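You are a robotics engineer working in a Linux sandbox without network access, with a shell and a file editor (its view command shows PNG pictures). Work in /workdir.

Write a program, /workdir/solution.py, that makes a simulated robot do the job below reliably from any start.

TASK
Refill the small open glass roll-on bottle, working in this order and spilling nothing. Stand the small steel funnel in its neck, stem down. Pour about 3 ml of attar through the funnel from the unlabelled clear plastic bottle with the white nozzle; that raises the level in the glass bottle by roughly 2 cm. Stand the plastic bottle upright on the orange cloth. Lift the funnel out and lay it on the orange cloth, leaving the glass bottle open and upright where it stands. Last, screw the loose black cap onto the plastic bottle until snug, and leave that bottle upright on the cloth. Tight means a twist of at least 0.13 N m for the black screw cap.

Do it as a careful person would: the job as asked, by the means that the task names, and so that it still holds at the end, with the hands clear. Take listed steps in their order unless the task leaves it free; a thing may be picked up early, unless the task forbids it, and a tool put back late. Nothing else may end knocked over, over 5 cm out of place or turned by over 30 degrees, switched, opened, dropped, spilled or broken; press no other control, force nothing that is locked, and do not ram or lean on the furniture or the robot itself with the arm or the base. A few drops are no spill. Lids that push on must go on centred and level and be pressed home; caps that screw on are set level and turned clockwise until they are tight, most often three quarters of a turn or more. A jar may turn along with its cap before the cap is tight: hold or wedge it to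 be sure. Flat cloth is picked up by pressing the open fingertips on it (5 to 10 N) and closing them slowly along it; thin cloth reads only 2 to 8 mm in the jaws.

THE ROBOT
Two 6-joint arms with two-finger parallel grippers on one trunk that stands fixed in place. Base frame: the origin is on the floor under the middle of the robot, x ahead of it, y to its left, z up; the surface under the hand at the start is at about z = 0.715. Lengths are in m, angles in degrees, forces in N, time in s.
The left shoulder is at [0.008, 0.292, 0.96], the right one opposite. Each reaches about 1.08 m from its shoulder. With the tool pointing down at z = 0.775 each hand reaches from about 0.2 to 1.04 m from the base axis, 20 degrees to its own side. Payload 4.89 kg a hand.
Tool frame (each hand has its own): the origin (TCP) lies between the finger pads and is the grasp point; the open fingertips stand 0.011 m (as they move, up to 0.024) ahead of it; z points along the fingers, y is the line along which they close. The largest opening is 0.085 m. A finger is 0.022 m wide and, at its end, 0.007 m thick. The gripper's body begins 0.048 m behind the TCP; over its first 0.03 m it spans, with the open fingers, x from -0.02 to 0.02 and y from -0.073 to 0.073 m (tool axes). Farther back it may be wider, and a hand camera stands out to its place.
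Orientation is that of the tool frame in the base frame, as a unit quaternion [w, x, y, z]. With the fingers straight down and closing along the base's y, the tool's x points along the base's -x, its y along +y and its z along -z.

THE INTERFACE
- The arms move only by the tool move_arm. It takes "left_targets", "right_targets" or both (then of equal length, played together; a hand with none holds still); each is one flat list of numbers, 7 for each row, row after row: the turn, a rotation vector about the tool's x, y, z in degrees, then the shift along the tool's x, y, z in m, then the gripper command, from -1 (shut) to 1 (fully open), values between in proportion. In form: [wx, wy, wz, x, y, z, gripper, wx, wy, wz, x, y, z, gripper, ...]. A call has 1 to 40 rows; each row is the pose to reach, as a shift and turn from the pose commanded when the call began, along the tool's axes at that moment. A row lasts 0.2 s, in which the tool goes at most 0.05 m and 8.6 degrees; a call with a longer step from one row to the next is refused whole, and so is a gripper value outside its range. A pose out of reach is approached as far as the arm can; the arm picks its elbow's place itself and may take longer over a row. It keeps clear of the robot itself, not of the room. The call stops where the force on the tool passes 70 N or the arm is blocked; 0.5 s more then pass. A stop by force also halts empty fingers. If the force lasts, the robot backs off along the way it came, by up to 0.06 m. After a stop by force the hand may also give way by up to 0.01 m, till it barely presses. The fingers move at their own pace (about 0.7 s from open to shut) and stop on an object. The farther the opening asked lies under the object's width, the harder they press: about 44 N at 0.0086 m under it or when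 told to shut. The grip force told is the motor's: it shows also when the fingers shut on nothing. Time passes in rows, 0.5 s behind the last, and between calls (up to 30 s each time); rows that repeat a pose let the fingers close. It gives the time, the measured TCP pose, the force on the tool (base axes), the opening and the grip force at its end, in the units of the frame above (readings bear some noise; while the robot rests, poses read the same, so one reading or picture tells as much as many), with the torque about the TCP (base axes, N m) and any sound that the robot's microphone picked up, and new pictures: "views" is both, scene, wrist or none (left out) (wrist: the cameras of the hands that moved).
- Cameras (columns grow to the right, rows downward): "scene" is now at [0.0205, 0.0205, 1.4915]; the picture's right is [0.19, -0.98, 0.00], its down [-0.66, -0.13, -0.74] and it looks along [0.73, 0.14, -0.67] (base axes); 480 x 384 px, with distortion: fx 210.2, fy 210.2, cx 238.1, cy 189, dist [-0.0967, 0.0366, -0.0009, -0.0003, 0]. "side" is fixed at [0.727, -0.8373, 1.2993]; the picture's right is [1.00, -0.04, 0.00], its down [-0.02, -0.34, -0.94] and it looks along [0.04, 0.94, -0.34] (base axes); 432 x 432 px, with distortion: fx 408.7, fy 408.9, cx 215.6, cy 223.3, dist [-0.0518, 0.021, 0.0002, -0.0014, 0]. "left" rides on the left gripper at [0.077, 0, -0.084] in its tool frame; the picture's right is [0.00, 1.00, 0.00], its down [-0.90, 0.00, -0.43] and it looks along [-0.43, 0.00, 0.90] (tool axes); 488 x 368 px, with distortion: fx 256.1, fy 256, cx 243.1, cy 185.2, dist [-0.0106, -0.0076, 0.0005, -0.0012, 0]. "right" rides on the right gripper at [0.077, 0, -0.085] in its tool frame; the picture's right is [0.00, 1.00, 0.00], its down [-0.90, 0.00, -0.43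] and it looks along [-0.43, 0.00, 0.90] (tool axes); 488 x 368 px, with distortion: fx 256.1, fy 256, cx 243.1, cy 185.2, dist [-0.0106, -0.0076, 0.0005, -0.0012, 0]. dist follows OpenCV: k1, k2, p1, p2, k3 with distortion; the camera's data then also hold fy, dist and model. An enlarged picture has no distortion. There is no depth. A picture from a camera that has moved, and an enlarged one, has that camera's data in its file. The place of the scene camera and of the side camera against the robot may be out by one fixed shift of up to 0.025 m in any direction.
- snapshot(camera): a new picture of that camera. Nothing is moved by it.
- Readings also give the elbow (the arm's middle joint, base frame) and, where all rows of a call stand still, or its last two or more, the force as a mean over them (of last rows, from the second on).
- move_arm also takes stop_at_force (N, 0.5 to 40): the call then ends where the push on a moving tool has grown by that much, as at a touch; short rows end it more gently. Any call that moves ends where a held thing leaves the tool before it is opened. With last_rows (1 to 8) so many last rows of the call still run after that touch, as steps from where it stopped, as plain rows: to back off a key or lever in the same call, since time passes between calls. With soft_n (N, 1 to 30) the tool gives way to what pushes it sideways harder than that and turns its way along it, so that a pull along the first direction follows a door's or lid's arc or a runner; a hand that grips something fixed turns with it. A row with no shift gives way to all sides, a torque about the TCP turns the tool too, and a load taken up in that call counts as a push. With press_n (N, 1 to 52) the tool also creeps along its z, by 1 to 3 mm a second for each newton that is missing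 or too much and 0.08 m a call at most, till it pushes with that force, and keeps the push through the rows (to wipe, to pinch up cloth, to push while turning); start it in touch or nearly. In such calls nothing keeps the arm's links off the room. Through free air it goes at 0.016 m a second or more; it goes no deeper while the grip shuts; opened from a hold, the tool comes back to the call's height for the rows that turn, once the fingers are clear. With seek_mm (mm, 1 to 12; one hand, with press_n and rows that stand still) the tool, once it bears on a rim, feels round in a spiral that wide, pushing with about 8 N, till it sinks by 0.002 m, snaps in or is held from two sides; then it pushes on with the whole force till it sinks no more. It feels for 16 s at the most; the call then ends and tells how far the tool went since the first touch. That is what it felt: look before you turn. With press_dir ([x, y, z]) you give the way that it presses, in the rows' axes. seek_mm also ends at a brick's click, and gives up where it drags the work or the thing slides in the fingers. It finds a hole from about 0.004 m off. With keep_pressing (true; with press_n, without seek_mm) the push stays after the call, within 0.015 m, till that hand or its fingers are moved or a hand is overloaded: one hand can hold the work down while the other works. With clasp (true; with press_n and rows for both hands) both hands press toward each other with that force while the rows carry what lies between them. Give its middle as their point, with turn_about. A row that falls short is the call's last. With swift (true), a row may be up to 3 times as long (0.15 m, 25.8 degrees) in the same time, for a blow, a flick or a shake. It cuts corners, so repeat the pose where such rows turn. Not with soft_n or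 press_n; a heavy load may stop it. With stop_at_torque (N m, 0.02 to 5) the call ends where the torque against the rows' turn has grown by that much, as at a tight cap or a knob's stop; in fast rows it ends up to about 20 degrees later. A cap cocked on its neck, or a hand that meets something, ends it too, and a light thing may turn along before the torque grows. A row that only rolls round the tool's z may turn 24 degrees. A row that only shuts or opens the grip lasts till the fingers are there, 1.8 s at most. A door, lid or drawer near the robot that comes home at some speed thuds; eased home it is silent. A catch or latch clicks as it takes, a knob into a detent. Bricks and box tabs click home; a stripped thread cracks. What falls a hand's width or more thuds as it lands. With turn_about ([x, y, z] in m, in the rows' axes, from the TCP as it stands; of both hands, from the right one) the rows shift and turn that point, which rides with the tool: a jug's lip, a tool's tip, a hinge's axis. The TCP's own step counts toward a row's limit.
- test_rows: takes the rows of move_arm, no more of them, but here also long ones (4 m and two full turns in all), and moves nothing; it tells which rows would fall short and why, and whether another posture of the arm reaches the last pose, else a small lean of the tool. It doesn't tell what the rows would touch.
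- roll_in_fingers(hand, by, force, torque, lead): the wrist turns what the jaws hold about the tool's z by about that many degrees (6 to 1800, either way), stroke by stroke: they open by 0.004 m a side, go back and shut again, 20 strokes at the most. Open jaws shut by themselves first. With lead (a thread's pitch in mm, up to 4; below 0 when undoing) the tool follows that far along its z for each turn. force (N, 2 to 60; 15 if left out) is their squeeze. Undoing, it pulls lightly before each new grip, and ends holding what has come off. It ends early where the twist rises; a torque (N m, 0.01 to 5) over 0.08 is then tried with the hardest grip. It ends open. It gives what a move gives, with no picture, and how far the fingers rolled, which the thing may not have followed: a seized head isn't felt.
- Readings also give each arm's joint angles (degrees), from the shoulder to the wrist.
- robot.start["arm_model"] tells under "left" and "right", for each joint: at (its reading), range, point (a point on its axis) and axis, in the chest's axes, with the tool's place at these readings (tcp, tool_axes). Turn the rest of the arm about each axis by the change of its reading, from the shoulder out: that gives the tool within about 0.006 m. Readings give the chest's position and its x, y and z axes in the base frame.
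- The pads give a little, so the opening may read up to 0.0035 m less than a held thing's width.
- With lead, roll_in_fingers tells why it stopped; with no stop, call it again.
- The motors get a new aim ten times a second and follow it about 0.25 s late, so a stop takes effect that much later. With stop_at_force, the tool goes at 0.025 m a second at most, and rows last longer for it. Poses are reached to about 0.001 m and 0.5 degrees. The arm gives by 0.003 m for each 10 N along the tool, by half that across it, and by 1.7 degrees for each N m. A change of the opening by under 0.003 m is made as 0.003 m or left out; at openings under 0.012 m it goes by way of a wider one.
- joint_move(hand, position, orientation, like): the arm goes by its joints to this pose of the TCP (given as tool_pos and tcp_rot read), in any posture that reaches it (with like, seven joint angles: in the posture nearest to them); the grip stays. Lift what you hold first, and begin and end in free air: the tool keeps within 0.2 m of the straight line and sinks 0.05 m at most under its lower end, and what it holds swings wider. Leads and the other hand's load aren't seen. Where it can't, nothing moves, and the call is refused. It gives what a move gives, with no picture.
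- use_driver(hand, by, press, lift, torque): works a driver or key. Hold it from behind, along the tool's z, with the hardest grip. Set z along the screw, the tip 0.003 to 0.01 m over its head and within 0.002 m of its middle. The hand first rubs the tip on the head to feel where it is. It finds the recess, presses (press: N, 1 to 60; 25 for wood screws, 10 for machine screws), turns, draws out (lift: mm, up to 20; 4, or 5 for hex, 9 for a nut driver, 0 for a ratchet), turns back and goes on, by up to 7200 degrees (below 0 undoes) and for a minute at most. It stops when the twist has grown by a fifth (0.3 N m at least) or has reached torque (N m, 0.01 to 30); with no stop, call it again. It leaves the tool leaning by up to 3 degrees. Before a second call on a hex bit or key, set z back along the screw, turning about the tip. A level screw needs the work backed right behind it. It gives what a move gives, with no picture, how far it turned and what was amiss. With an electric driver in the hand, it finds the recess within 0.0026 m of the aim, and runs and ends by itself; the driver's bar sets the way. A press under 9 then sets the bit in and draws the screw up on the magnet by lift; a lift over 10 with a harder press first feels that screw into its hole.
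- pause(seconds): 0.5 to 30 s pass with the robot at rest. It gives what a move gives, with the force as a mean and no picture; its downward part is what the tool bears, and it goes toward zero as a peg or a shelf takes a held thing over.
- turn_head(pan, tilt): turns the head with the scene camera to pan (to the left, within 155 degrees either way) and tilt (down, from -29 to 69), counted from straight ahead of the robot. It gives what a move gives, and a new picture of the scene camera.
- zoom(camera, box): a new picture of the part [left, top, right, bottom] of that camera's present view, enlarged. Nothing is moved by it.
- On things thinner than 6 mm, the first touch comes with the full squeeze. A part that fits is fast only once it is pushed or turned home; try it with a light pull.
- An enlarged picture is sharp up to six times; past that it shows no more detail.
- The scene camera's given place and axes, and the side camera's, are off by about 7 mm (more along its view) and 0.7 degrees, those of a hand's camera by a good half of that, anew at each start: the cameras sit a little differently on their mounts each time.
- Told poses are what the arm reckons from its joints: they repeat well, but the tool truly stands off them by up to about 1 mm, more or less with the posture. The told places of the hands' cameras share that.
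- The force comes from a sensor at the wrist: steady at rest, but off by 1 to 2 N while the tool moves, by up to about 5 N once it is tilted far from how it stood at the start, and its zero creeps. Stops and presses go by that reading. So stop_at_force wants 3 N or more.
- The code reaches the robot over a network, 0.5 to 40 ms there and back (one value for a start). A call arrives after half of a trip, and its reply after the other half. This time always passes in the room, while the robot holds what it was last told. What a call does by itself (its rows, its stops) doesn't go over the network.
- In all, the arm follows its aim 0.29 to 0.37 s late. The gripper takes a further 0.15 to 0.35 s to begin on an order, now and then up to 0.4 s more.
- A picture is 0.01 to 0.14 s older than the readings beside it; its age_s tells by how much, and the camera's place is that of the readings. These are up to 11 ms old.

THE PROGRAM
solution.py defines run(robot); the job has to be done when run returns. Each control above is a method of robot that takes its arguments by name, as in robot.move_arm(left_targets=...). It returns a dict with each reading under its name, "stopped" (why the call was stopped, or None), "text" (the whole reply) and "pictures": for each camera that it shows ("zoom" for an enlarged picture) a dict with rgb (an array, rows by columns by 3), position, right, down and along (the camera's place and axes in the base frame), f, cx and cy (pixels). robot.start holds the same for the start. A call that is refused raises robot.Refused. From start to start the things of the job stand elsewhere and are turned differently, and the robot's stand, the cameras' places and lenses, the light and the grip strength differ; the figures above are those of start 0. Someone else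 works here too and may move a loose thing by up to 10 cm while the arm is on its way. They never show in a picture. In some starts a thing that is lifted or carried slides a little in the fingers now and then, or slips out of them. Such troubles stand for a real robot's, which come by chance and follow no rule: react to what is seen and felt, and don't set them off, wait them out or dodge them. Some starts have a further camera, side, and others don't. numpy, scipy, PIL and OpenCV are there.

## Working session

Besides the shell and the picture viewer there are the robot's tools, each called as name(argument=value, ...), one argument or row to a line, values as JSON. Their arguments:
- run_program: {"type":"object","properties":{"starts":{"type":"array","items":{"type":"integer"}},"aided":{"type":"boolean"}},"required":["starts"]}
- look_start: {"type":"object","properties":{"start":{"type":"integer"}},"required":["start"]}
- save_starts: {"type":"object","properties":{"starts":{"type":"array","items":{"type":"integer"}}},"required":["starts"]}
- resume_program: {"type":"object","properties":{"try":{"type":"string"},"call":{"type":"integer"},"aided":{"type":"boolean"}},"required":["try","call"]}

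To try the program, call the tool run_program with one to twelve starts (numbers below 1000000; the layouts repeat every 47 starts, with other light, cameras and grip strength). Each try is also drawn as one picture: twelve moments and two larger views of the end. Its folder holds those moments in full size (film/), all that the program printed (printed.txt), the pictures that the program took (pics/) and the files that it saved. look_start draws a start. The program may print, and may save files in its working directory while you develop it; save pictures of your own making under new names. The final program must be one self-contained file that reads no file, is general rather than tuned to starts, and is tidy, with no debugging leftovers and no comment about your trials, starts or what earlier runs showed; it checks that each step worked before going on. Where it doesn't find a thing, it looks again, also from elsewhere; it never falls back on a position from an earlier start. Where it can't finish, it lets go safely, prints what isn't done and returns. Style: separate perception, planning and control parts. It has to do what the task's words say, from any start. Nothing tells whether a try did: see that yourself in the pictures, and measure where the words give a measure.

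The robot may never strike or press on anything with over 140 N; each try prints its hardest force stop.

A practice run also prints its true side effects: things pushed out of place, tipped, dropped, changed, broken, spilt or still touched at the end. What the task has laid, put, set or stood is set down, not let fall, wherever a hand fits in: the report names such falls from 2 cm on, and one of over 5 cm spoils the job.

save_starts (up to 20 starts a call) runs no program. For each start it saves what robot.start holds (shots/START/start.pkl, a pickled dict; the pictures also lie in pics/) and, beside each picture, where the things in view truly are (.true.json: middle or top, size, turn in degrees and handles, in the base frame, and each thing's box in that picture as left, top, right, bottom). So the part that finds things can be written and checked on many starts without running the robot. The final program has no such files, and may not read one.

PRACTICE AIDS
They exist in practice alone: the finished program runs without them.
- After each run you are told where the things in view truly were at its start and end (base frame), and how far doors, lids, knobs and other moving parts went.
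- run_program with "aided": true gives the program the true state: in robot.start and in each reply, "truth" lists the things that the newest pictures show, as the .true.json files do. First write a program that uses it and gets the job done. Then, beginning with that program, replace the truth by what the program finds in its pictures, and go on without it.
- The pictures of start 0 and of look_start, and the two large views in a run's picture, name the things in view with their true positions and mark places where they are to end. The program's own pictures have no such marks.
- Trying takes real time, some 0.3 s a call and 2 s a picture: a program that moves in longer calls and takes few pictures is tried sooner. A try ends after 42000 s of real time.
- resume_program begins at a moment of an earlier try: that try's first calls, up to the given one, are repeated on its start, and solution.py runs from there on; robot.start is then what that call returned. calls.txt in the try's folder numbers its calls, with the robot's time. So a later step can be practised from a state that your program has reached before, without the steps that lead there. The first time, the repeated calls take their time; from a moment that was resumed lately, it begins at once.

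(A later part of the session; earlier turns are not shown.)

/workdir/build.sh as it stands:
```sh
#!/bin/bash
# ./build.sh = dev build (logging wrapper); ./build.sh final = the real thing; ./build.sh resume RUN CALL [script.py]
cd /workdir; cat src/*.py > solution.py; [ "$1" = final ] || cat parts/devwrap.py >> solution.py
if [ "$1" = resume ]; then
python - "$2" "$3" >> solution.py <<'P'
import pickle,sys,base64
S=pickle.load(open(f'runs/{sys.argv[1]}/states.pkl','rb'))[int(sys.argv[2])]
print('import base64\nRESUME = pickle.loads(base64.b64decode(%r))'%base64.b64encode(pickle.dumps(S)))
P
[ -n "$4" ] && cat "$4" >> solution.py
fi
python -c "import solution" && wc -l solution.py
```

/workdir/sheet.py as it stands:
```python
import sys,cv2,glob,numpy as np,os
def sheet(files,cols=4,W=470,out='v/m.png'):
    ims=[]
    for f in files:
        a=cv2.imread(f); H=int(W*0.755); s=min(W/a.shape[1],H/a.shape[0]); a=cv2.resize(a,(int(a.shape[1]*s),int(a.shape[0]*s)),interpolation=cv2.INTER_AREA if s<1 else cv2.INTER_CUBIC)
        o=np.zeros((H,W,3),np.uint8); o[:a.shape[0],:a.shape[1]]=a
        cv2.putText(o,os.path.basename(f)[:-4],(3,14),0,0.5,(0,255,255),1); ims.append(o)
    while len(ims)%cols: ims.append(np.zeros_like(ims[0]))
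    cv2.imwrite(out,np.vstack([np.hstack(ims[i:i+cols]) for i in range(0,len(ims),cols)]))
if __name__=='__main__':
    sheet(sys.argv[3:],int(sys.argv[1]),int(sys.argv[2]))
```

```bash
cd /workdir && cat src/f_job.py parts/devwrap.py; cat replay.py fits.py show.py
```

```text
# ======================================================================================
# The job
# ======================================================================================

RISE = 0.0188
STILL_TO_COME = 0.002
FIRM, TIGHT = 0.18, 0.24
THREAD_PITCH = 0.0024
PATIENCE = 4


class Job(Bench):
    """The steps, and the choice of the next one from what is known of the scene."""

    def __init__(self, robot):
        super().__init__(robot)
        self.first_level = self.level = None
        self.poured = self.tight = False

    def next_step(self):
        if self.planner is None or not self.things:
            return self.survey
        missing = [shape.name for shape in SHAPES if shape not in self.everything()]
        if missing:
            raise Trouble(f"not found: {', '.join(missing)}")
        if not self.poured:
            return self.pour if mounted(self.things, FUNNEL) else self.seat_funnel
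        if self.holder_of(PLASTIC):
            return self.stand_bottle
        if self.holder_of(FUNNEL) or mounted(self.things, FUNNEL):
            return self.lay_funnel
        return None if self.tight else self.screw_cap

    def fetch(self, grip, plan):
        """Have a thing in a hand, taken as the plan says. Gives the hand."""
        hand = self.holder_of(grip.shape)
        if hand:
            return hand
        move = plan(self.planner)
        if not move:
            raise Trouble(f"the {grip.shape.name} cannot be reached")
        return self.take(grip, move)

    def seat_funnel(self):
        hand = self.fetch(FUNNEL_GRIP, lambda planner: planner.grasp(FUNNEL_GRIP, self.limbs(), Planner.seating))
        move = self.planner.seating(self.limb(hand).opened(FUNNEL_GRIP.width + PLAY), self.holds[hand].in_hand)
        if not move:
            raise Trouble("the funnel cannot be brought to the glass bottle")
        glass = self.things[GLASS]
        self.go(hand, move.pose.shifted(0.03 * glass.z))
        neck = (glass.along(GLASS.height) + 0.007 * CORNERS)
        sight = azimuth_of(glass.p - (move.pose * self.rig.seat(hand)).p)
        self.post(other(hand), neck, [self.limb(hand).at(move.pose), self.posture(hand)],
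                  without(self.everything(), GLASS), (15, 22, 30), sight)
        self.line_up(hand, GLASS, GLASS.height + 0.004, 0.0013)
        if self.rig.feel(hand, (FUNNEL_SEAT + 0.0015 - GLASS.height - 0.004) * self.things[GLASS].z, 3.0):
            if self.things[GLASS].local(self.held(hand).p)[2] > FUNNEL_SEAT + 0.006:
                raise Trouble("the funnel's stem met the glass bottle's rim")
        self.let_go(hand, FUNNEL_GRIP, move.away.p - move.pose.p)
        self.note(FUNNEL, self.things[GLASS] * Pose(FUNNEL_SEAT * UP))
        self.watch(other(hand), FUNNEL, 0.001, 3.0)
        self.watch(other(hand), GLASS, 0.001)

    def read_level(self, hand, low, high):
        glass = self.things[GLASS]
        view, = self.rig.views(hand, glass.along(0.022) + CORNERS * (0.014, 0.014, 0.028))
        level, clearness = attar_level(view, glass, low, high)
        return level

    def pour(self):
        hand = self.fetch(POURING_GRIP, lambda planner: planner.grasp(
            POURING_GRIP, self.limbs(), lambda after, limb, in_hand: best(after.pours(limb, in_hand))))
        watcher, pour = other(hand), best(self.planner.pours(self.limb(hand), self.holds[hand].in_hand))
        if not pour:
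            raise Trouble("the plastic bottle cannot be tipped over the funnel")

        def tip(first, last):
            mouth = self.things[FUNNEL].along(FUNNEL.height)
            tilts = np.linspace(first, last, 2 + int(abs(last - first) / 5))[1:]
            self.rig.follow(hand, [pouring_pose(self.holds[hand].in_hand, mouth, pour.azimuth, pour.way, tilt)
                                   for tilt in tilts])

        self.go(hand, pour.postures[0].pose)
        inside = self.things[GLASS].at(GLASS.surface[GLASS.surface[:, 2] < 0.04])
        self.post(watcher, inside, pour.postures, without(self.things, GLASS), (22, 30, 15))
        self.watch(watcher, GLASS)
        tip(0, 60)
        self.sight_pair(hand, FUNNEL)
        if self.first_level is None:
            self.first_level = self.level = self.read_level(watcher, 0.003, 0.025)
        tip(60, 90)
        tilt, levels = 90, [self.level] * 3
        while self.level < self.first_level + RISE - STILL_TO_COME and tilt < 135:
            step = 2 if self.level - levels[-3] < 0.001 else 0
            tip(tilt, tilt + step)
            tilt += step
            self.level = self.read_level(watcher, self.level - 0.001, self.level + 0.004)
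            levels.append(self.level)
        tip(tilt, 85)
        self.rig.wait(4)
        self.level = self.read_level(watcher, self.level - 0.001, self.level + 0.006)
        self.poured = True
        tip(85, 0)

    def stand_bottle(self):
        hand, limbs = self.holder_of(PLASTIC), self.limbs()
        in_hand = self.holds[hand].in_hand
        moves = self.planner.standings(self.limb(hand).opened(POURING_GRIP.width + PLAY), in_hand)
        move = self.planner.placing(moves, PLASTIC, in_hand, [
            lambda after: after.supposing(without(after.things, FUNNEL)).cap_grasp(limbs),
            lambda after: best(grasp for _, grasp in after.grasps(FUNNEL_GRIP, limbs))])
        if not move:
            raise Trouble("there is no place to stand the plastic bottle")
        self.put(move)

    def lay_funnel(self):
        hand = self.fetch(FUNNEL_GRIP, lambda planner: planner.grasp(
            FUNNEL_GRIP, self.limbs(), lambda after, limb, in_hand: best(after.layings(limb, in_hand, 4))))
        in_hand, limbs = self.holds[hand].in_hand, self.limbs()
        moves = self.planner.layings(self.limb(hand).opened(FUNNEL_GRIP.width + PLAY), in_hand, 12)
        move = self.planner.placing(moves, FUNNEL, in_hand, [lambda after: after.cap_grasp(limbs)])
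        if not move:
            raise Trouble("there is no place to lay the funnel")
        self.put(move)

    def screw_cap(self):
        hand = self.fetch(CAP_GRIP, lambda planner: planner.cap_grasp(self.limbs()))
        holder = other(hand)
        capping = self.planner.capping(self.limb(hand).opened(CAP_GRIP.width + PLAY), self.holds[hand].in_hand,
                                       self.planner.holders(self.limb(holder)))
        if not capping:
            raise Trouble("the hands have no room to screw the cap on")
        self.go(hand, capping.swing[0].shifted(0.033 * self.things[PLASTIC].z))
        self.grasp(STEADYING_GRIP, capping.holder)
        self.line_up(hand, PLASTIC, PLASTIC.height + 0.005, 0.003)
        span = 15 * (len(capping.swing) - 1)
        self.start_thread(hand, span)
        self.tighten(hand, span)
        self.let_go(hand, CAP_GRIP, 0.04 * UP)
        self.park(hand)
        self.let_go(holder, STEADYING_GRIP, capping.holder.away.p - capping.holder.pose.p)

    def screwed(self, hand, degrees, pitch=THREAD_PITCH):
        """The tool's step as the held cap turns clockwise along its thread."""
        in_hand = self.holds[hand].in_hand
        return in_hand * Pose(-pitch * degrees / 360 * UP, turn(UP, -degrees)) * in_hand.inv()

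    def start_thread(self, hand, span):
        """Feel the cap onto the neck, and give it a first turn under a light push."""
        bottle, down = self.things[PLASTIC], (-self.holds[hand].in_hand.z).tolist()
        self.rig.feel(hand, -0.028 * bottle.z, 4.0)
        self.rig.play(hand, [Pose(np.zeros(3))] * 3, press_n=10, press_dir=down, seek_mm=5)
        if bottle.local(self.held(hand).p)[2] > CAP_SEAT + 0.0055:
            raise Trouble("the cap did not go onto the neck")
        steps = [self.screwed(hand, angle, 0.0) for angle in range(5, span + 1, 5)]
        self.rig.play(hand, steps + steps[-1:], press_n=6, press_dir=down)

    def tighten(self, hand, span):
        """Turn the cap stroke by stroke until both wrists feel it tight."""
        bottle, firm = self.things[PLASTIC], 0

        def felt():
            return 0.8 * self.rig.twist(hand, bottle) - 0.2 * self.rig.twist(other(hand), bottle)

        for _ in range(900 // span):
            self.rig.grip(hand, CAP_GRIP.width + PLAY)
            tool = self.rig.aims[hand]
            self.rig.follow(hand, [tool * self.screwed(hand, -angle, 0.0) for angle in range(5, span + 1, 5)])
            rest, turned, twist = felt(), 0, 0.0
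            self.rig.grip(hand, CAP_GRIP.squeeze)
            self.check_hold(hand)
            while turned < span:
                angle = min(6 if twist < 0.08 else 3, span - turned)
                self.rig.play(hand, [self.screwed(hand, angle)] * 3)
                turned, twist = turned + angle, felt() - rest
                firm += (twist > FIRM) + 4 * (twist > TIGHT)
                if firm >= 10:
                    self.tight = True
                    return
        raise Trouble("the cap does not get tight")

    def recover(self):
        """Free the hands that hold nothing, and find the things anew."""
        for hand in HANDS:
            if hand in self.holds and abs(self.rig.opening(hand) - self.holds[hand].grip.width) > 0.004:
                del self.holds[hand]
            if hand in self.holds:
                self.rig.glide(hand, self.rig.pose(hand).raised(LIFT), 0.005)
            elif self.rig.asked[hand] < self.rig.opening(hand) - 0.003:
                self.rig.grip(hand, self.rig.opening(hand) + PLAY)
        self.look_round()

    def run(self):
        for attempt in range(PATIENCE):
            try:
                if attempt:
                    self.recover()
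                while step := self.next_step():
                    step()
                for hand in HANDS:
                    self.park(hand)
                return
            except Trouble as trouble:
                print(f"Trouble: {trouble}.")


def run(robot):
    Job(robot).run()


# ---------------------------------------------------------------- development only
import pickle, time, traceback, sys
TRUE_NAMES = {GLASS: 'roll-on bottle', FUNNEL: 'small steel funnel', PLASTIC: 'plain plastic bottle', CAP: 'black screw cap'}
LOG = []
class Recorder:
    def __init__(self, robot):
        self.robot, self.start, self.Refused, self.calls, self.truth, self.time = robot, robot.start, robot.Refused, [], {}, 0
        self.eat(robot.start)
    def eat(self, r):
        self.time = r.get('time', self.time)
        for t in r.get('truth', []):
            if 'centre' in t and t['name'] in TRUE_NAMES.values() and t['centre'][2] > 0.82 and 0.7 < t['centre'][0] < 1.15 and abs(t['centre'][1]) < 0.3: self.truth[t['name']] = (len(self.calls), t)
    def __getattr__(self, name):
        def call(**kw):
            try: r = getattr(self.robot, name)(**kw)
            except self.robot.Refused as e:
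                self.calls.append((name, kw, str(e))); raise
            if r.get('drop'): return r
            self.calls.append((name, kw, {k: ({c: {a: b for a, b in p.items() if a != 'rgb'} for c, p in v.items()} if k == 'pictures' else v) for k, v in r.items()}))
            self.eat(r)
            extra = [l for l in r.get('text', '').split('\n') if 'sound' in l or 'heard' in l]
            if extra: log('SOUND', extra)
            if r.get('stopped'): log('stopped', r['stopped'][:70])
            return r
        return call
def log(*a):
    LOG.append('%d %.0fs ' % (len(REC.calls), REC.time) + ' '.join(str(x) for x in a))
def mm(v): return '(' + ','.join('%.1f' % (1000 * x) for x in v) + ')'
def err(shape, pose):
    n, t = REC.truth.get(TRUE_NAMES[shape], (0, None))
    if t is None or n < len(REC.calls) - 30: return mm(pose.p) + ' t%.1f' % pose.tilt
    return 'err' + mm(pose.along(0.046 if shape is PLASTIC else shape.height / 2) - t['centre']) + ' t%.1f/%s' % (pose.tilt, t['tilt']) + ('' if n >= len(REC.calls) - 1 else ' old')
def desc(m):
    z = m.pose.z; return '%s%s az%d p%d r%d m%.0f' % (m.limb.hand[0], 'F' if m.limb.flipped else '', azimuth_of(z), angle_between(z, -UP), 180 * (m.pose.R[2, 0] > 0), m.merit)
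def hook(owner, name, after=None, before=None):
    f = owner[name] if isinstance(owner, dict) else getattr(owner, name)
    @functools.wraps(f)
    def g(*a, **k):
        if before: before(*a, **k)
        r = f(*a, **k)
        if after: after(r, *a, **k)
        return r
    if isinstance(owner, dict): owner[name] = g
    else: setattr(owner, name, g)
G = globals(); QUIET = [0]
def quiet(d): QUIET[0] += d
hook(G, 'find', before=lambda *a: quiet(1), after=lambda r, s, *a: (quiet(-1), log(' find', s.name, a[-1], '%.2f' % r[1], r[0] and err(s, r[0]))))
hook(G, 'fit_resting', after=lambda r, s, p, v, *a: QUIET[0] or log(' rest', s.name, ''.join(x.name[0] for x in v[:3]), '%.2f' % r[1], err(s, r[0])))
hook(G, 'fit_held', after=lambda r, s, p, t, v, *a: log(' held', s.name, ''.join(x.name[0] for x in v), '%.2f' % r[1], err(s, r[0]), 'chg', mm(t.R.T @ (r[0].p - p.p)), '%.1f' % angle_between(p.z, r[0].z)))
hook(G, 'attar_level', after=lambda r, *a: log(' level %.1f %.3f' % (1000 * r[0], r[1])))
hook(G, 'calibrate', after=lambda r, *a: log('cal', mm(r[1].min(0)), mm(r[1].max(0)), len(r[1]), *[mm(f.p) + str(np.degrees(f.rotvec()).round(2)) for f in r[0].values()]))
hook(G, 'find_all', after=lambda r, *a: log('litter', len(r[1]) // 2, len(r[1]) and mm(r[1].min(0)) + mm(r[1].max(0))))
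hook(Bench, 'grasp', before=lambda b, g, m: log('grasp', g.shape.name, desc(m)), after=lambda r, b, g, m: log(' closed', b.rig.opening(m.limb.hand), b.rig.reading[m.limb.hand + '_grip_force'], b.rig.force(m.limb.hand)))
hook(Bench, 'put', before=lambda b, m: log('put', desc(m), mm(m.pose.p)))
hook(Planner, 'lookout', after=lambda r, *a: log('lookout', r and desc(r)))
hook(Rig, 'feel', after=lambda r, g, h, *a: log(' feel', r, mm(g.pose(h).p), g.force(h)))
TW = []
hook(Rig, 'twist', after=lambda r, g, h, a: TW.append(r))
def twists(*a):
    if TW: log('  twist own', ' '.join('%d' % (100 * (t - TW[0])) for t in TW[2::2]), '| holder', ' '.join('%d' % (100 * (TW[1] - t)) for t in TW[3::2])); TW.clear()
hook(Rig, 'grip', before=lambda g, h, o: twists() if o > 0.03 else None)
MOVES = {}
def moved_things(_, rec, r):
    for t in r.get('truth', []):
        if t['name'] in TRUE_NAMES.values() and REC is rec and rec.truth.get(t['name'], (0, 0))[1] is t:
            old = MOVES.get(t['name']); MOVES[t['name']] = t; j = JOB[0]
            if old and j and norm(np.array(old['centre']) - t['centre']) > 0.004 and not any(TRUE_NAMES[h.grip.shape] == t['name'] for h in j.holds.values()): log('TRUTH', t['name'], old['centre'], '->', t['centre'], t['tilt'])
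REC = None
hook(Recorder, 'eat', after=moved_things)
hook(Job, 'next_step', after=lambda r, j: log('STEP', r and r.__name__, 'cpu %.0f' % time.process_time()))
FITS = []
def P(p): return (p.p, p.R)
def keep(kind, r, s, p, tool, v, th, a):
    if not QUIET[0]: FITS.append(dict(kind=kind, n=len(REC.calls), shape=s.name, prior=P(p), tool=tool and P(tool), things={k.name: P(x) for k, x in th.items()}, args=a, pose=P(r[0]), score=r[1],
        views=[(x.index, x.name, P(x.camera), [(P(h), o) for h, o in x.hands]) for x in v], truth={k: t for k, (n, t) in REC.truth.items() if n >= len(REC.calls) - 1}))
hook(Rig, 'enlarged', after=lambda r, *a: setattr(r, 'index', len(REC.calls) - 1))
hook(G, 'fit_resting', after=lambda r, s, p, v, th, *a: keep('rest', r, s, p, None, v, th, a))
hook(G, 'fit_held', after=lambda r, s, p, t, v, th, *a: keep('held', r, s, p, t, v, th, a))
hook(G, 'attar_level', after=lambda r, v, g, *a: keep('level', (g, r), GLASS, g, None, [v], {}, a))
STATES = {}; JOB = [None]; RESUME = None; experiment = None
GRIPS = {k: v for k, v in G.items() if isinstance(v, Grip)}
def snapshot():
    j = JOB[0]
    if j is None or j.planner is None: return
    p, r = j.planner, j.rig
    STATES[len(REC.calls)] = dict(planner=(p.middle, p.half, {k.name: P(v) for k, v in p.things.items()}, p.litter), fixes={k: P(v) for k, v in r.fixes.items()}, seats={k: P(v) for k, v in r.seats.items()},
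        aims={k: P(v) for k, v in r.aims.items()}, asked=dict(r.asked), holds={h: ([k for k, g in GRIPS.items() if g is v.grip][0], P(v.in_hand)) for h, v in j.holds.items()},
        flags={k: v for k, v in vars(j).items() if k not in ('rig', 'planner', 'holds') and isinstance(v, (int, float, bool, type(None), np.floating))},
        lenses={c: {**{k: v for k, v in l.items() if k != 'rgb'}, 'shape': l['rgb'].shape} for c, l in r.lenses.items()})
def lenses_back(j, robot):
    if RESUME: robot.start = {**robot.start, 'pictures': {c: {**l, 'rgb': np.zeros(l['shape'], np.uint8)} for c, l in RESUME['lenses'].items()}}
def restore(_, j, robot):
    JOB[0] = j
    if not RESUME: return
    S, r, by = RESUME, j.rig, {s.name: s for s in SHAPES}
    m, h, th, li = S['planner']; j.planner = Planner(m, h, {by[k]: Pose(*v) for k, v in th.items()}, li)
    for k in ('fixes', 'seats', 'aims'): setattr(r, k, {a: Pose(*b) for a, b in S[k].items()})
    r.asked = S['asked']; j.holds = {h: Hold(GRIPS[g], Pose(*p)) for h, (g, p) in S['holds'].items()}; vars(j).update(S['flags'])
    if experiment: j.run = lambda: experiment(j)
hook(Job, '__init__', before=lenses_back, after=restore)
hook(Rig, 'call', before=lambda *a, **k: snapshot())
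_init = Trouble.__init__
Trouble.__init__ = lambda self, *a: (log('TROUBLE', *a), _init(self, *a))[1]
real_run = run
def run(robot):
    global REC
    REC = Recorder(robot)
    try: real_run(REC)
    except Exception: log(traceback.format_exc()[-1500:]); print('CRASH', LOG[-1][-200:])
    snapshot()
    print(len(REC.calls), 'calls', sum(c[0] == 'zoom' for c in REC.calls), 'pics', '%.0fs' % REC.time, 'cpu %.0f' % time.process_time(), sep=' | ')
    if type(robot).__name__ != 'Replay':
        open('log.txt', 'w').write('\n'.join(LOG) + '\n')
        pickle.dump((robot.start, REC.calls), open('rec.pkl', 'wb')); pickle.dump(FITS, open('fits.pkl', 'wb')); pickle.dump(STATES, open('states.pkl', 'wb'))
"""python replay.py RUN : replay recorded replies through the current solution.py (dev build)."""
import sys, pickle, glob, cv2, numpy as np
class Replay:
    class Refused(Exception): pass
    def __init__(self, run, stop=None):
        self.start, self.calls = pickle.load(open(f'runs/{run}/rec.pkl', 'rb')); self.n = 0; self.stop = stop
        files = sorted(glob.glob(f'runs/{run}/pics/*_zoom.png'), key=lambda f: int(f.split('/')[-1].split('_')[0]))
        self.files = dict(zip([k for k, c in enumerate(self.calls) if c[0] == 'zoom'], files))
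    def reply(self, k):
        r = self.calls[k][2]
        if k in self.files: r['pictures']['zoom']['rgb'] = cv2.imread(self.files[k])[..., ::-1].copy()
        return r
    def __getattr__(self, name):
        def call(**kw):
            out = {}
            while self.n < len(self.calls) and name == 'zoom' and self.calls[self.n][0] != 'zoom':
                out.update(self.calls[self.n][2]); self.n += 1; sys.modules['solution'].REC.calls.append(('skipped', {}, {}))
            if self.n >= len(self.calls) or (self.stop and self.n >= self.stop): raise EOFError(f'ended at {self.n}')
            if name != 'zoom' and self.calls[self.n][0] == 'zoom':
                self.extra = True; return {'stopped': None, 'drop': True}
            self.n += 1
            if isinstance(self.calls[self.n - 1][2], str): raise self.Refused(self.calls[self.n - 1][2])
            return {**out, **self.reply(self.n - 1)}
        return call
if __name__ == '__main__':
    import solution
    solution.run(Replay(sys.argv[1])); print('\n'.join(solution.LOG)); pickle.dump(solution.FITS, open(f'runs/{sys.argv[1]}/fits.pkl' if len(sys.argv) > 2 else '/tmp/fits.pkl', 'wb'))
    if len(sys.argv) > 2: pickle.dump(solution.STATES, open(f'runs/{sys.argv[1]}/states.pkl', 'wb'))
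"""Recorded fits of a run, with their views."""
import pickle, sys, cv2, numpy as np
from replay import Replay
exec(''.join(open(f).read() for f in sorted(__import__('glob').glob('/workdir/src/*.py'))))
BY = {s.name: s for s in SHAPES}
TRUE_NAMES = {GLASS: 'roll-on bottle', FUNNEL: 'small steel funnel', PLASTIC: 'plain plastic bottle', CAP: 'black screw cap'}
def load(run, keep=lambda f: True):
    R = Replay(run); out = []
    for f in pickle.load(open(f'runs/{run}/fits.pkl', 'rb')):
        if not keep(f): continue
        views = []
        for k, name, cam, hands in f['views']:
            v = View(R.reply(k)['pictures']['zoom'], name, hands=[(Pose(*h), o) for h, o in hands]); v.camera = Pose(*cam); views.append(v)
        yield {**f, 'views': views, 'shape': BY[f['shape']], 'prior': Pose(*f['prior']), 'pose': Pose(*f['pose']), 'tool': f['tool'] and Pose(*f['tool']), 'things': {BY[k]: Pose(*p) for k, p in f['things'].items()}}
def canvas(v): return cv2.resize(v.rgb[..., ::-1].astype(np.uint8), None, fx=2, fy=2, interpolation=cv2.INTER_CUBIC)
def draw(im, v, shape, pose, things, col):
    pts, _ = shape.outline(pose, v.camera.p)
    hid = out_of_sight(pts, v.camera.p, v.hands, without(things, shape))
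    for u, h in zip(v.project(pts), hid): cv2.circle(im, (int(2 * u[0] + 1), int(2 * u[1] + 1)), 2, (255, 0, 0) if h else col, -1)
def mm(v): return '(' + ','.join('%.1f' % (1000 * x) for x in v) + ')'
"""python show.py RUN cols width call... : draw fitted outlines on the views used by the fits at these log call numbers."""
from fits import *
from sheet import sheet
want = [int(a) for a in sys.argv[4:]]; ims = {}
for f in load(sys.argv[1], lambda f: f['n'] in want):
    for k, v in enumerate(f['views']):
        im = ims.setdefault((f['n'], k), canvas(v))
        if f['kind'] == 'level':
            for h, c in ((f['score'][0], (0, 255, 0)),):
                u = v.project(f['pose'].along(h)) * 2; cv2.line(im, (int(u[0]) - 250, int(u[1])), (int(u[0]) - 150, int(u[1])), c, 2)
        else: draw(im, v, f['shape'], f['pose'], f['things'], (0, 255, 0) if f['kind'] == 'rest' else (0, 255, 255))
fs = []
for (n, k), im in sorted(ims.items()): fs.append(f'v/{n}_{k}.png'); cv2.imwrite(fs[-1], im)
sheet(fs, int(sys.argv[2]), int(sys.argv[3]))
```

```bash
cd /workdir && cat runs/022_start3/log.txt | cut -c1-220; ls runs/022_start0 runs/022_start0/pics | head -60; cat runs/022_start0/printed.txt; tail -5 runs/022_start0/calls.txt
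```

```text
0 0s STEP survey cpu 1
30 44s cal (787.2,-239.0,845.6) (1039.1,147.2,845.6) 1169 (-2.0,0.1,-3.0)[-0.19  0.2   0.1 ] (1.5,-2.2,-3.9)[0.25 0.32 0.28]
30 44s  find cap (0,) 0.68 err(-1.3,-0.4,0.4) t0.4/0
30 44s  find plastic bottle (0,) 0.43 err(-0.5,-0.9,0.8) t0.3/0
30 44s  find glass bottle (0,) 0.40 err(-0.6,-1.0,0.8) t0.5/0
30 44s  find funnel (0,) 0.75 err(-0.9,-0.5,1.4) t0.9/0
30 44s  rest cap lll 0.68 err(-1.4,-0.4,0.4) t0.5/0
30 44s  rest plastic bottle lll 0.43 err(-0.5,-0.9,0.8) t0.4/0
30 44s  rest glass bottle lll 0.40 err(-0.6,-1.0,0.9) t0.5/0
30 44s  rest funnel lll 0.75 err(-1.0,-0.5,1.5) t1.0/0
30 44s litter 8 (942.2,-56.0,851.6)(950.2,-44.0,859.6)
30 44s STEP seat_funnel cpu 64
30 44s grasp funnel r az14 p44 r0 m32
33 52s  rest funnel r 0.57 err(-4.1,-1.4,2.0) t0.1/0
35 54s  rest funnel r 0.46 err(-4.0,-1.2,1.5) t0.2/0
37 56s  rest funnel r 0.41 err(-3.7,-1.3,0.8) t0.1/0
39 60s  closed 0.04 38.1 [-2.  -0.4  1.7]
41 63s  held funnel r 0.41 err(-2.3,-1.2,-0.0) t0.2/0 chg (-0.4,-1.1,1.2) 0.1
42 66s lookout l az-30 p64 r0 m-16
45 74s  rest glass bottle lr 0.23 err(-1.4,-0.8,0.5) t0.3/0
45 74s  held funnel lr 0.44 err(-1.3,-0.3,-0.0) t0.4/1 chg (-0.6,-0.0,0.7) 0.3
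48 77s  rest glass bottle lr 0.22 err(-1.3,-0.8,0.5) t0.4/0
48 77s  held funnel lr 0.44 err(-2.0,-0.0,-0.1) t0.3/1 chg (0.0,0.4,-0.1) 0.1
50 85s  feel False (890.9,-128.6,943.3) [-2.1  0.2  1.7]
53 89s  rest funnel l 0.30 err(-2.5,0.1,0.7) t2.0/2
54 89s  rest glass bottle l 0.19 err(-1.1,-0.9,0.7) t0.5/0
54 89s STEP pour cpu 67
55 98s grasp plastic bottle lF az-14 p80 r180 m14
60 118s  rest plastic bottle l 0.35 err(-0.8,-1.8,-0.8) t0.4/0
62 120s  rest plastic bottle l 0.36 err(0.1,-2.2,-2.7) t0.6/0
64 123s  rest plastic bottle l 0.36 err(0.7,-1.7,-2.4) t0.3/0
66 127s  closed 0.0441 37.0 [ 2.  -0.1 -3.8]
68 130s  held plastic bottle l 0.36 err(2.1,-2.4,-2.4) t0.7/0 chg (0.5,0.1,2.0) 0.5
69 134s lookout r az74 p57 r0 m-8
72 143s  rest glass bottle r 0.24 err(0.2,-1.6,0.1) t0.3/0
75 147s  rest funnel lr 0.52 err(-0.6,-1.6,-0.4) t2.5/2
75 147s  held plastic bottle lr 0.37 err(-1.1,-1.1,0.5) t60.2/60 chg (1.0,-1.3,-3.8) 1.1
76 147s  level 11.0 0.077
79 152s  level 10.2 0.079
81 154s  level 10.5 0.079
83 155s  level 10.5 0.081
85 157s  level 10.2 0.082
87 159s  level 10.2 0.084
89 160s  level 10.2 0.085
91 162s  level 10.2 0.087
93 163s  level 10.2 0.087
95 165s  level 9.5 0.047
97 167s  level 12.2 0.090
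99 168s  level 14.2 0.068
101 170s  level 15.5 0.134
103 171s  level 16.8 0.130
105 173s  level 18.0 0.149
107 174s  level 19.5 0.146
109 176s  level 20.5 0.140
111 178s  level 22.5 0.167
113 180s  level 24.5 0.168
115 181s  level 25.5 0.154
117 183s  level 27.0 0.129
119 185s  level 28.0 0.126
122 192s  level 29.0 0.114
123 197s STEP stand_bottle cpu 69
123 197s put lF az-30 p80 r180 m45 (839.4,-56.6,903.0)
126 210s  held plastic bottle l 0.40 err(0.5,-2.9,-2.0) t0.4/0 chg (-1.3,1.9,2.3) 0.4
128 216s stopped stopped in row 15 (left hand): the force on the tool changed by as muc
128 216s  feel True (839.2,-54.3,901.7) [ 1.9 -0.4 -2.4]
131 221s  rest plastic bottle l 0.41 err(-1.1,-2.0,-1.5) t0.2/0
131 221s STEP lay_funnel cpu 72
132 232s grasp funnel r az2 p36 r0 m25
135 240s  rest funnel r 0.59 err(-2.3,-0.1,1.4) t2.1/2
137 242s  rest funnel r 0.52 err(-3.4,-0.1,1.5) t2.2/2
139 244s  rest funnel r 0.40 err(-3.7,0.0,0.9) t2.1/2
141 248s  closed 0.0412 39.2 [-1.8  0.   1. ]
143 250s  held funnel r 0.39 err(-3.4,-0.8,1.4) t2.2/2 chg (-0.4,-0.9,0.4) 0.1
143 250s put r az39 p33 r180 m28 (938.0,44.8,873.0)
146 265s  held funnel r 0.38 err(0.3,-0.1,-0.3) t67.9/68 chg (-3.5,2.5,2.4) 0.2
148 272s stopped stopped in row 12 (right hand): the force on the tool changed by as mu
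148 272s  feel True (937.9,47.7,877.7) [-0.2 -0.1  1.7]
151 276s  rest funnel r 0.46 err(0.6,-0.2,-0.2) t66.5/67
151 276s STEP screw_cap cpu 78
151 276s grasp cap r az30 p14 r0 m18
155 292s  rest cap r 0.55 err(0.5,0.8,-2.0) t0.8/0
157 294s  rest cap r 0.54 err(0.9,0.9,-1.8) t1.2/0
159 296s  rest cap r 0.48 err(0.6,1.0,-1.0) t1.2/0
161 301s  closed 0.0261 39.1 [-0.4  0.3  0.5]
163 303s  held cap r 0.42 err(2.1,0.8,-2.0) t1.2/0 chg (-0.9,-0.7,0.8) 0.0
164 310s grasp plastic bottle lF az-59 p87 r180 m11
166 317s  rest plastic bottle l 0.36 err(-0.8,-3.7,-2.4) t0.9/0
168 320s  rest plastic bottle l 0.36 err(-0.6,-3.4,-2.0) t1.0/0
170 322s  rest plastic bottle l 0.34 err(-1.1,-2.5,-1.8) t1.2/0
172 326s  closed 0.0444 37.4 [ 0.6 -2.  -1.4]
174 326s  rest plastic bottle lr 0.35 err(0.4,0.2,-0.4) t0.9/0
174 326s  held cap lr 0.37 err(0.6,0.2,0.2) t0.3/1 chg (2.6,0.3,-2.6) 0.2
177 328s  rest plastic bottle lr 0.35 err(0.1,0.3,0.0) t0.9/0
177 328s  held cap lr 0.31 err(0.8,-0.3,-0.0) t1.0/2 chg (0.2,0.3,-0.0) 0.4
179 336s stopped stopped in row 25 (right hand): the force on the tool changed by as mu
179 336s  feel True (843.3,-58.2,965.6) [0.6 0.9 0.6]
180 340s stopped stopped in row 3 (right hand): it sank and bears again, or is held fro
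199 376s   twist own 0 1 0 -1 -2 -3 -2 -4 -2 -1 -4 -5 -5 -2 -4 | holder 0 0 4 0 0 -8 -3 -4 -6 -2 -1 -1 0 -1 0
217 409s   twist own 4 1 2 2 1 1 1 0 0 0 -1 0 0 0 0 | holder 2 2 5 0 0 2 -2 1 7 4 0 -2 5 3 9
235 440s   twist own 4 1 1 1 1 0 1 0 0 -2 0 0 0 0 0 | holder 0 -1 -4 -4 -5 -4 -5 -1 0 1 3 1 10 6 8
255 474s   twist own 1 0 0 -1 -1 -1 0 -2 -1 -2 1 5 9 14 16 19 19 | holder 1 1 5 1 5 6 6 6 6 4 9 17 20 22 19 29 25
260 487s   twist own 68 71 | holder 74 75
265 503s STEP None cpu 82
runs/022_start0:
calls.txt
film
film.png
pics
printed.txt
solution.py

runs/022_start0/pics:
000_left.json
000_left.png
000_right.json
000_right.png
000_scene.json
000_scene.png
000_side.json
000_side.png
001_zoom.json
001_zoom.png
007_zoom.json
007_zoom.png
008_zoom.json
008_zoom.png
009_zoom.json
009_zoom.png
010_zoom.json
010_zoom.png
012_zoom.json
012_zoom.png
013_zoom.json
013_zoom.png
016_zoom.json
016_zoom.png
017_zoom.json
017_zoom.png
018_zoom.json
018_zoom.png
019_zoom.json
019_zoom.png
024_zoom.json
024_zoom.png
025_zoom.json
025_zoom.png
026_zoom.json
026_zoom.png
027_zoom.json
027_zoom.png
029_zoom.json
029_zoom.png
030_zoom.json
030_zoom.png
033_zoom.json
033_zoom.png
034_zoom.json
034_zoom.png
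035_zoom.json
035_zoom.png
036_zoom.json
036_zoom.png
26 44.1 s move_arm
27 44.1 s zoom
28 44.1 s zoom
29 44.1 s zoom
30 44.2 s zoom
```

```bash
cd /workdir && for s in 1 2; do echo == $s; grep -v "  rest .* lll" runs/022_start$s/log.txt | cut -c1-170 | head -70; done
```

```text
== 1
0 0s STEP survey cpu 1
30 42s cal (786.4,-192.2,845.9) (1038.5,211.1,845.9) 1139 (-0.8,1.8,0.7)[-0.01  0.41  0.12] (1.1,-4.5,-3.5)[-0.39 -0.08  0.12]
30 42s  find cap (0,) 0.69 err(-1.4,1.0,0.7) t0.4/0
30 42s  find plastic bottle (0,) 0.49 err(-0.6,0.7,1.1) t0.2/0
30 42s  find glass bottle (0,) 0.41 err(-0.7,0.4,0.9) t0.2/0
30 42s  find funnel (0,) 0.66 err(-0.3,-0.0,0.4) t2.1/1
30 42s litter 10 (941.4,-177.2,851.9)(1001.4,6.8,859.9)
30 42s STEP seat_funnel cpu 66
30 42s grasp funnel r az0 p47 r0 m32
33 49s  rest funnel r 0.49 err(-4.2,0.8,1.3) t1.2/1
35 51s  rest funnel r 0.42 err(-4.6,0.6,1.4) t1.3/1
37 54s  rest funnel r 0.37 err(-4.1,0.6,0.8) t1.3/1
39 58s  closed 0.0393 18.5 [0.1 1.4 2.9]
41 60s  held funnel r 0.43 err(-1.7,1.0,-0.1) t1.1/1 chg (-0.7,-0.8,1.1) 0.2
42 64s lookout l az-30 p64 r0 m-16
45 72s  rest glass bottle lr 0.23 err(-1.4,0.4,0.0) t0.4/0
45 72s  held funnel lr 0.43 err(-1.7,0.5,0.0) t0.2/0 chg (0.7,-0.1,-0.3) 0.1
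48 74s  rest glass bottle lr 0.24 err(-1.5,0.6,0.0) t0.9/0
48 74s  held funnel lr 0.40 err(-2.1,0.1,1.0) t0.5/1 chg (-0.3,-0.1,-0.7) 0.4
50 83s  feel False (842.2,-79.8,942.7) [0.4 1.  2.9]
53 87s  rest funnel l 0.39 err(-3.6,2.0,0.4) t2.3/2
54 87s  rest glass bottle l 0.22 err(-1.2,0.4,0.4) t0.3/0
54 87s STEP pour cpu 68
55 95s grasp plastic bottle lF az-29 p80 r180 m13
60 115s  rest plastic bottle l 0.39 err(-2.0,-0.4,0.1) t0.5/0
62 118s  rest plastic bottle l 0.38 err(-1.4,-1.1,-1.8) t0.4/0
64 120s  rest plastic bottle l 0.37 err(-1.3,-0.7,-1.5) t0.5/0
66 124s  closed 0.0446 22.1 [-1.7 -0.4 -2.6]
68 126s  held plastic bottle l 0.46 err(14.6,-8.2,10.0) t35.4/0 chg (28.1,-1.9,40.4) 35.9
68 126s TROUBLE the plastic bottle cannot be tipped over the funnel
83 149s  rest cap rrr 0.63 err(-0.8,1.4,0.4) t0.4/0
83 149s  rest glass bottle rrr 0.24 err(-0.4,0.2,0.8) t0.7/0
83 149s  rest funnel rrr 0.82 err(-0.1,1.3,1.1) t3.8/2
83 149s  rest cap rrr 0.63 err(-0.8,1.4,0.4) t0.5/0
83 149s  rest glass bottle rrr 0.43 err(-0.6,0.1,-0.1) t1.0/0
83 149s  rest funnel rrr 0.82 err(-0.0,1.3,1.1) t4.1/2
83 149s litter 26 (913.4,-57.2,851.9)(1021.4,94.8,859.9)
83 149s STEP pour cpu 72
83 149s TROUBLE the plastic bottle cannot be tipped over the funnel
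98 178s  rest cap rrr 0.65 err(-0.9,1.3,0.4) t0.4/0
98 178s  rest glass bottle rrr 0.24 err(-0.2,0.4,0.2) t0.8/0
98 178s  rest funnel rrr 0.82 err(0.2,1.3,0.8) t4.8/2
98 178s  rest cap rrr 0.65 err(-0.9,1.4,0.4) t0.4/0
98 178s  rest glass bottle rrr 0.44 err(-0.8,0.1,-0.3) t0.9/0
98 178s  rest funnel rrr 0.82 err(0.3,1.3,0.8) t4.9/2
98 178s litter 10 (913.4,-57.2,851.9)(949.4,6.8,859.9)
98 178s STEP pour cpu 74
98 178s TROUBLE the plastic bottle cannot be tipped over the funnel
113 207s  rest cap rrr 0.66 err(-0.9,1.4,0.4) t0.6/0
113 207s  rest glass bottle rrr 0.24 err(-0.4,0.4,0.3) t0.6/0
113 207s  rest funnel rrr 0.82 err(0.4,1.4,0.8) t5.2/2
113 207s  rest cap rrr 0.66 err(-0.9,1.4,0.4) t0.6/0
113 207s  rest glass bottle rrr 0.44 err(-0.8,0.2,-0.4) t1.0/0
113 207s  rest funnel rrr 0.81 err(0.4,1.4,0.8) t5.2/2
113 207s litter 11 (909.4,-57.2,851.9)(961.4,154.8,859.9)
113 207s STEP pour cpu 76
113 207s TROUBLE the plastic bottle cannot be tipped over the funnel
== 2
0 0s STEP survey cpu 1
30 43s cal (787.4,-235.3,846.0) (1039.3,167.6,846.0) 1150 (2.8,-2.8,3.0)[ 0.19  0.16 -0.17] (-1.2,0.2,5.2)[ 0.05  0.54 -0.1 ]
30 43s  find cap (0,) 0.66 err(-1.3,1.4,0.9) t0.4/0
30 43s  find plastic bottle (0,) 0.43 err(-0.8,1.3,1.6) t0.2/0
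30 43s  find glass bottle (0,) 0.40 err(-1.0,1.0,1.3) t0.4/0
30 43s  find funnel (0,) 0.61 err(-0.4,0.5,1.0) t0.4/0
30 43s litter 11 (890.4,-56.3,852.0)(950.4,115.7,860.0)
30 43s STEP seat_funnel cpu 64
30 43s grasp funnel r az15 p45 r0 m31
33 50s  rest funnel r 0.53 err(-4.3,-0.0,2.4) t0.1/0
35 52s  rest funnel r 0.39 err(-4.8,0.1,2.5) t0.0/0
37 54s  rest funnel r 0.34 err(-3.8,0.3,1.7) t0.3/0
39 59s  closed 0.04 18.5 [ 0.5 -0.1 -1.3]
41 61s  held funnel r 0.39 err(3.8,2.6,-0.7) t6.1/2 chg (-2.6,0.6,6.2) 6.3
42 66s lookout l az-90 p57 r0 m-13
45 73s  rest glass bottle lr 0.23 err(0.4,1.6,-1.0) t0.9/0
45 73s  held funnel lr 0.36 err(1.8,2.1,0.4) t0.4/5 chg (0.9,-0.2,-2.3) 0.9
48 76s  rest glass bottle lr 0.21 err(0.4,1.7,-0.9) t1.0/0
48 76s  held funnel lr 0.39 err(1.6,1.3,2.1) t5.8/4 chg (-2.7,-0.2,0.2) 6.5
51 78s  rest glass bottle lr 0.20 err(0.5,1.8,-1.2) t1.2/0
51 78s  held funnel lr 0.43 err(0.9,1.5,1.4) t1.7/3 chg (0.2,0.4,0.1) 0.6
53 83s stopped stopped in row 6 (right hand): the force on the tool changed by as muc
53 83s  feel True (841.4,22.0,959.6) [ 0.5  0.3 -0.7]
53 83s TROUBLE the funnel's stem met the glass bottle's rim
60 98s  find cap (0,) 0.27 err(-119.2,139.5,0.8) t1.7/0
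60 98s  find glass bottle (0,) 0.22 err(-67.9,121.9,1.1) t3.5/0
60 98s litter 237 (842.4,-48.3,852.0)(970.4,107.7,860.0)
60 98s STEP seat_funnel cpu 69
61 109s TROUBLE the right hand has no clear route
76 135s litter 34 (842.4,-56.3,852.0)(950.4,91.7,860.0)
76 135s STEP seat_funnel cpu 71
78 150s lookout l az-90 p64 r0 m-11
82 163s  rest glass bottle lr 0.11 err(-80.2,115.5,1.6) t5.8/0
82 163s TROUBLE the glass bottle is not where it was
94 187s  find glass bottle (0,) 0.46 err(0.1,0.5,0.3) t0.7/0
94 187s litter 58 (802.4,-56.3,852.0)(950.4,143.7,860.0)
94 187s STEP seat_funnel cpu 77
95 195s lookout l az-75 p64 r0 m-15
98 204s  rest glass bottle lr 0.28 err(0.6,2.2,-0.2) t0.5/0
98 204s  held funnel lr 0.43 err(0.4,1.9,1.0) t1.2/1 chg (1.5,0.4,-1.3) 0.7
101 208s  rest glass bottle lr 0.27 err(0.5,2.4,-0.2) t0.4/0
101 208s  held funnel lr 0.40 err(0.1,2.5,1.7) t0.5/1 chg (-0.1,0.2,-0.6) 0.1
103 216s  feel False (844.5,19.0,942.5) [ 0.5 -0.1 -0.4]
106 220s  rest funnel l 0.33 err(0.0,3.7,0.1) t2.0/2
107 220s  rest glass bottle l 0.27 err(0.7,2.0,-0.2) t0.9/0
107 220s STEP pour cpu 79
108 229s grasp plastic bottle lF az-60 p80 r180 m11
113 248s  rest plastic bottle l 0.32 err(0.2,2.2,1.5) t0.5/0
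115 250s  rest plastic bottle l 0.28 err(0.3,2.3,1.6) t0.5/0
117 251s  rest plastic bottle l 0.30 err(0.4,2.1,1.4) t0.6/0
119 255s  closed 0.0444 18.1 [1.6 1.2 2.3]
121 258s  held plastic bottle l 0.36 err(1.1,1.3,0.7) t0.6/0 chg (-0.9,-0.8,1.6) 0.1
122 264s TRUTH small steel funnel [0.852, 0.024, 0.914] -> [0.856, -0.051, 0.86] 76
122 264s TRUTH roll-on bottle [0.852, 0.024, 0.878] -> [0.849, -0.014, 0.856] 87
122 264s lookout r az74 p57 r0 m-12
125 273s  rest glass bottle r 0.00 err(3.7,40.0,21.8) t0.9/87
125 273s TROUBLE the glass bottle is not where it was
```

```bash
cd /workdir && ./build.sh && /usr/bin/time -v python replay.py 022_start2 2>&1 | grep -E "Maximum res|Elapsed|User time"; nproc; free -m; python -c "import cv2; print(cv2.getNumThreads())"
```

```text
1740 solution.py
2
               total        used        free      shared  buff/cache   available
Mem:            3984         379        3487          13         338        3605
Swap:              0           0           0
2
```

```bash
cd /workdir && python show.py 022_start1 2 800 64 68 && cp v/m.png v/m1.png && python show.py 022_start2 3 640 37 41 45 51
```

```text
(no output)
```

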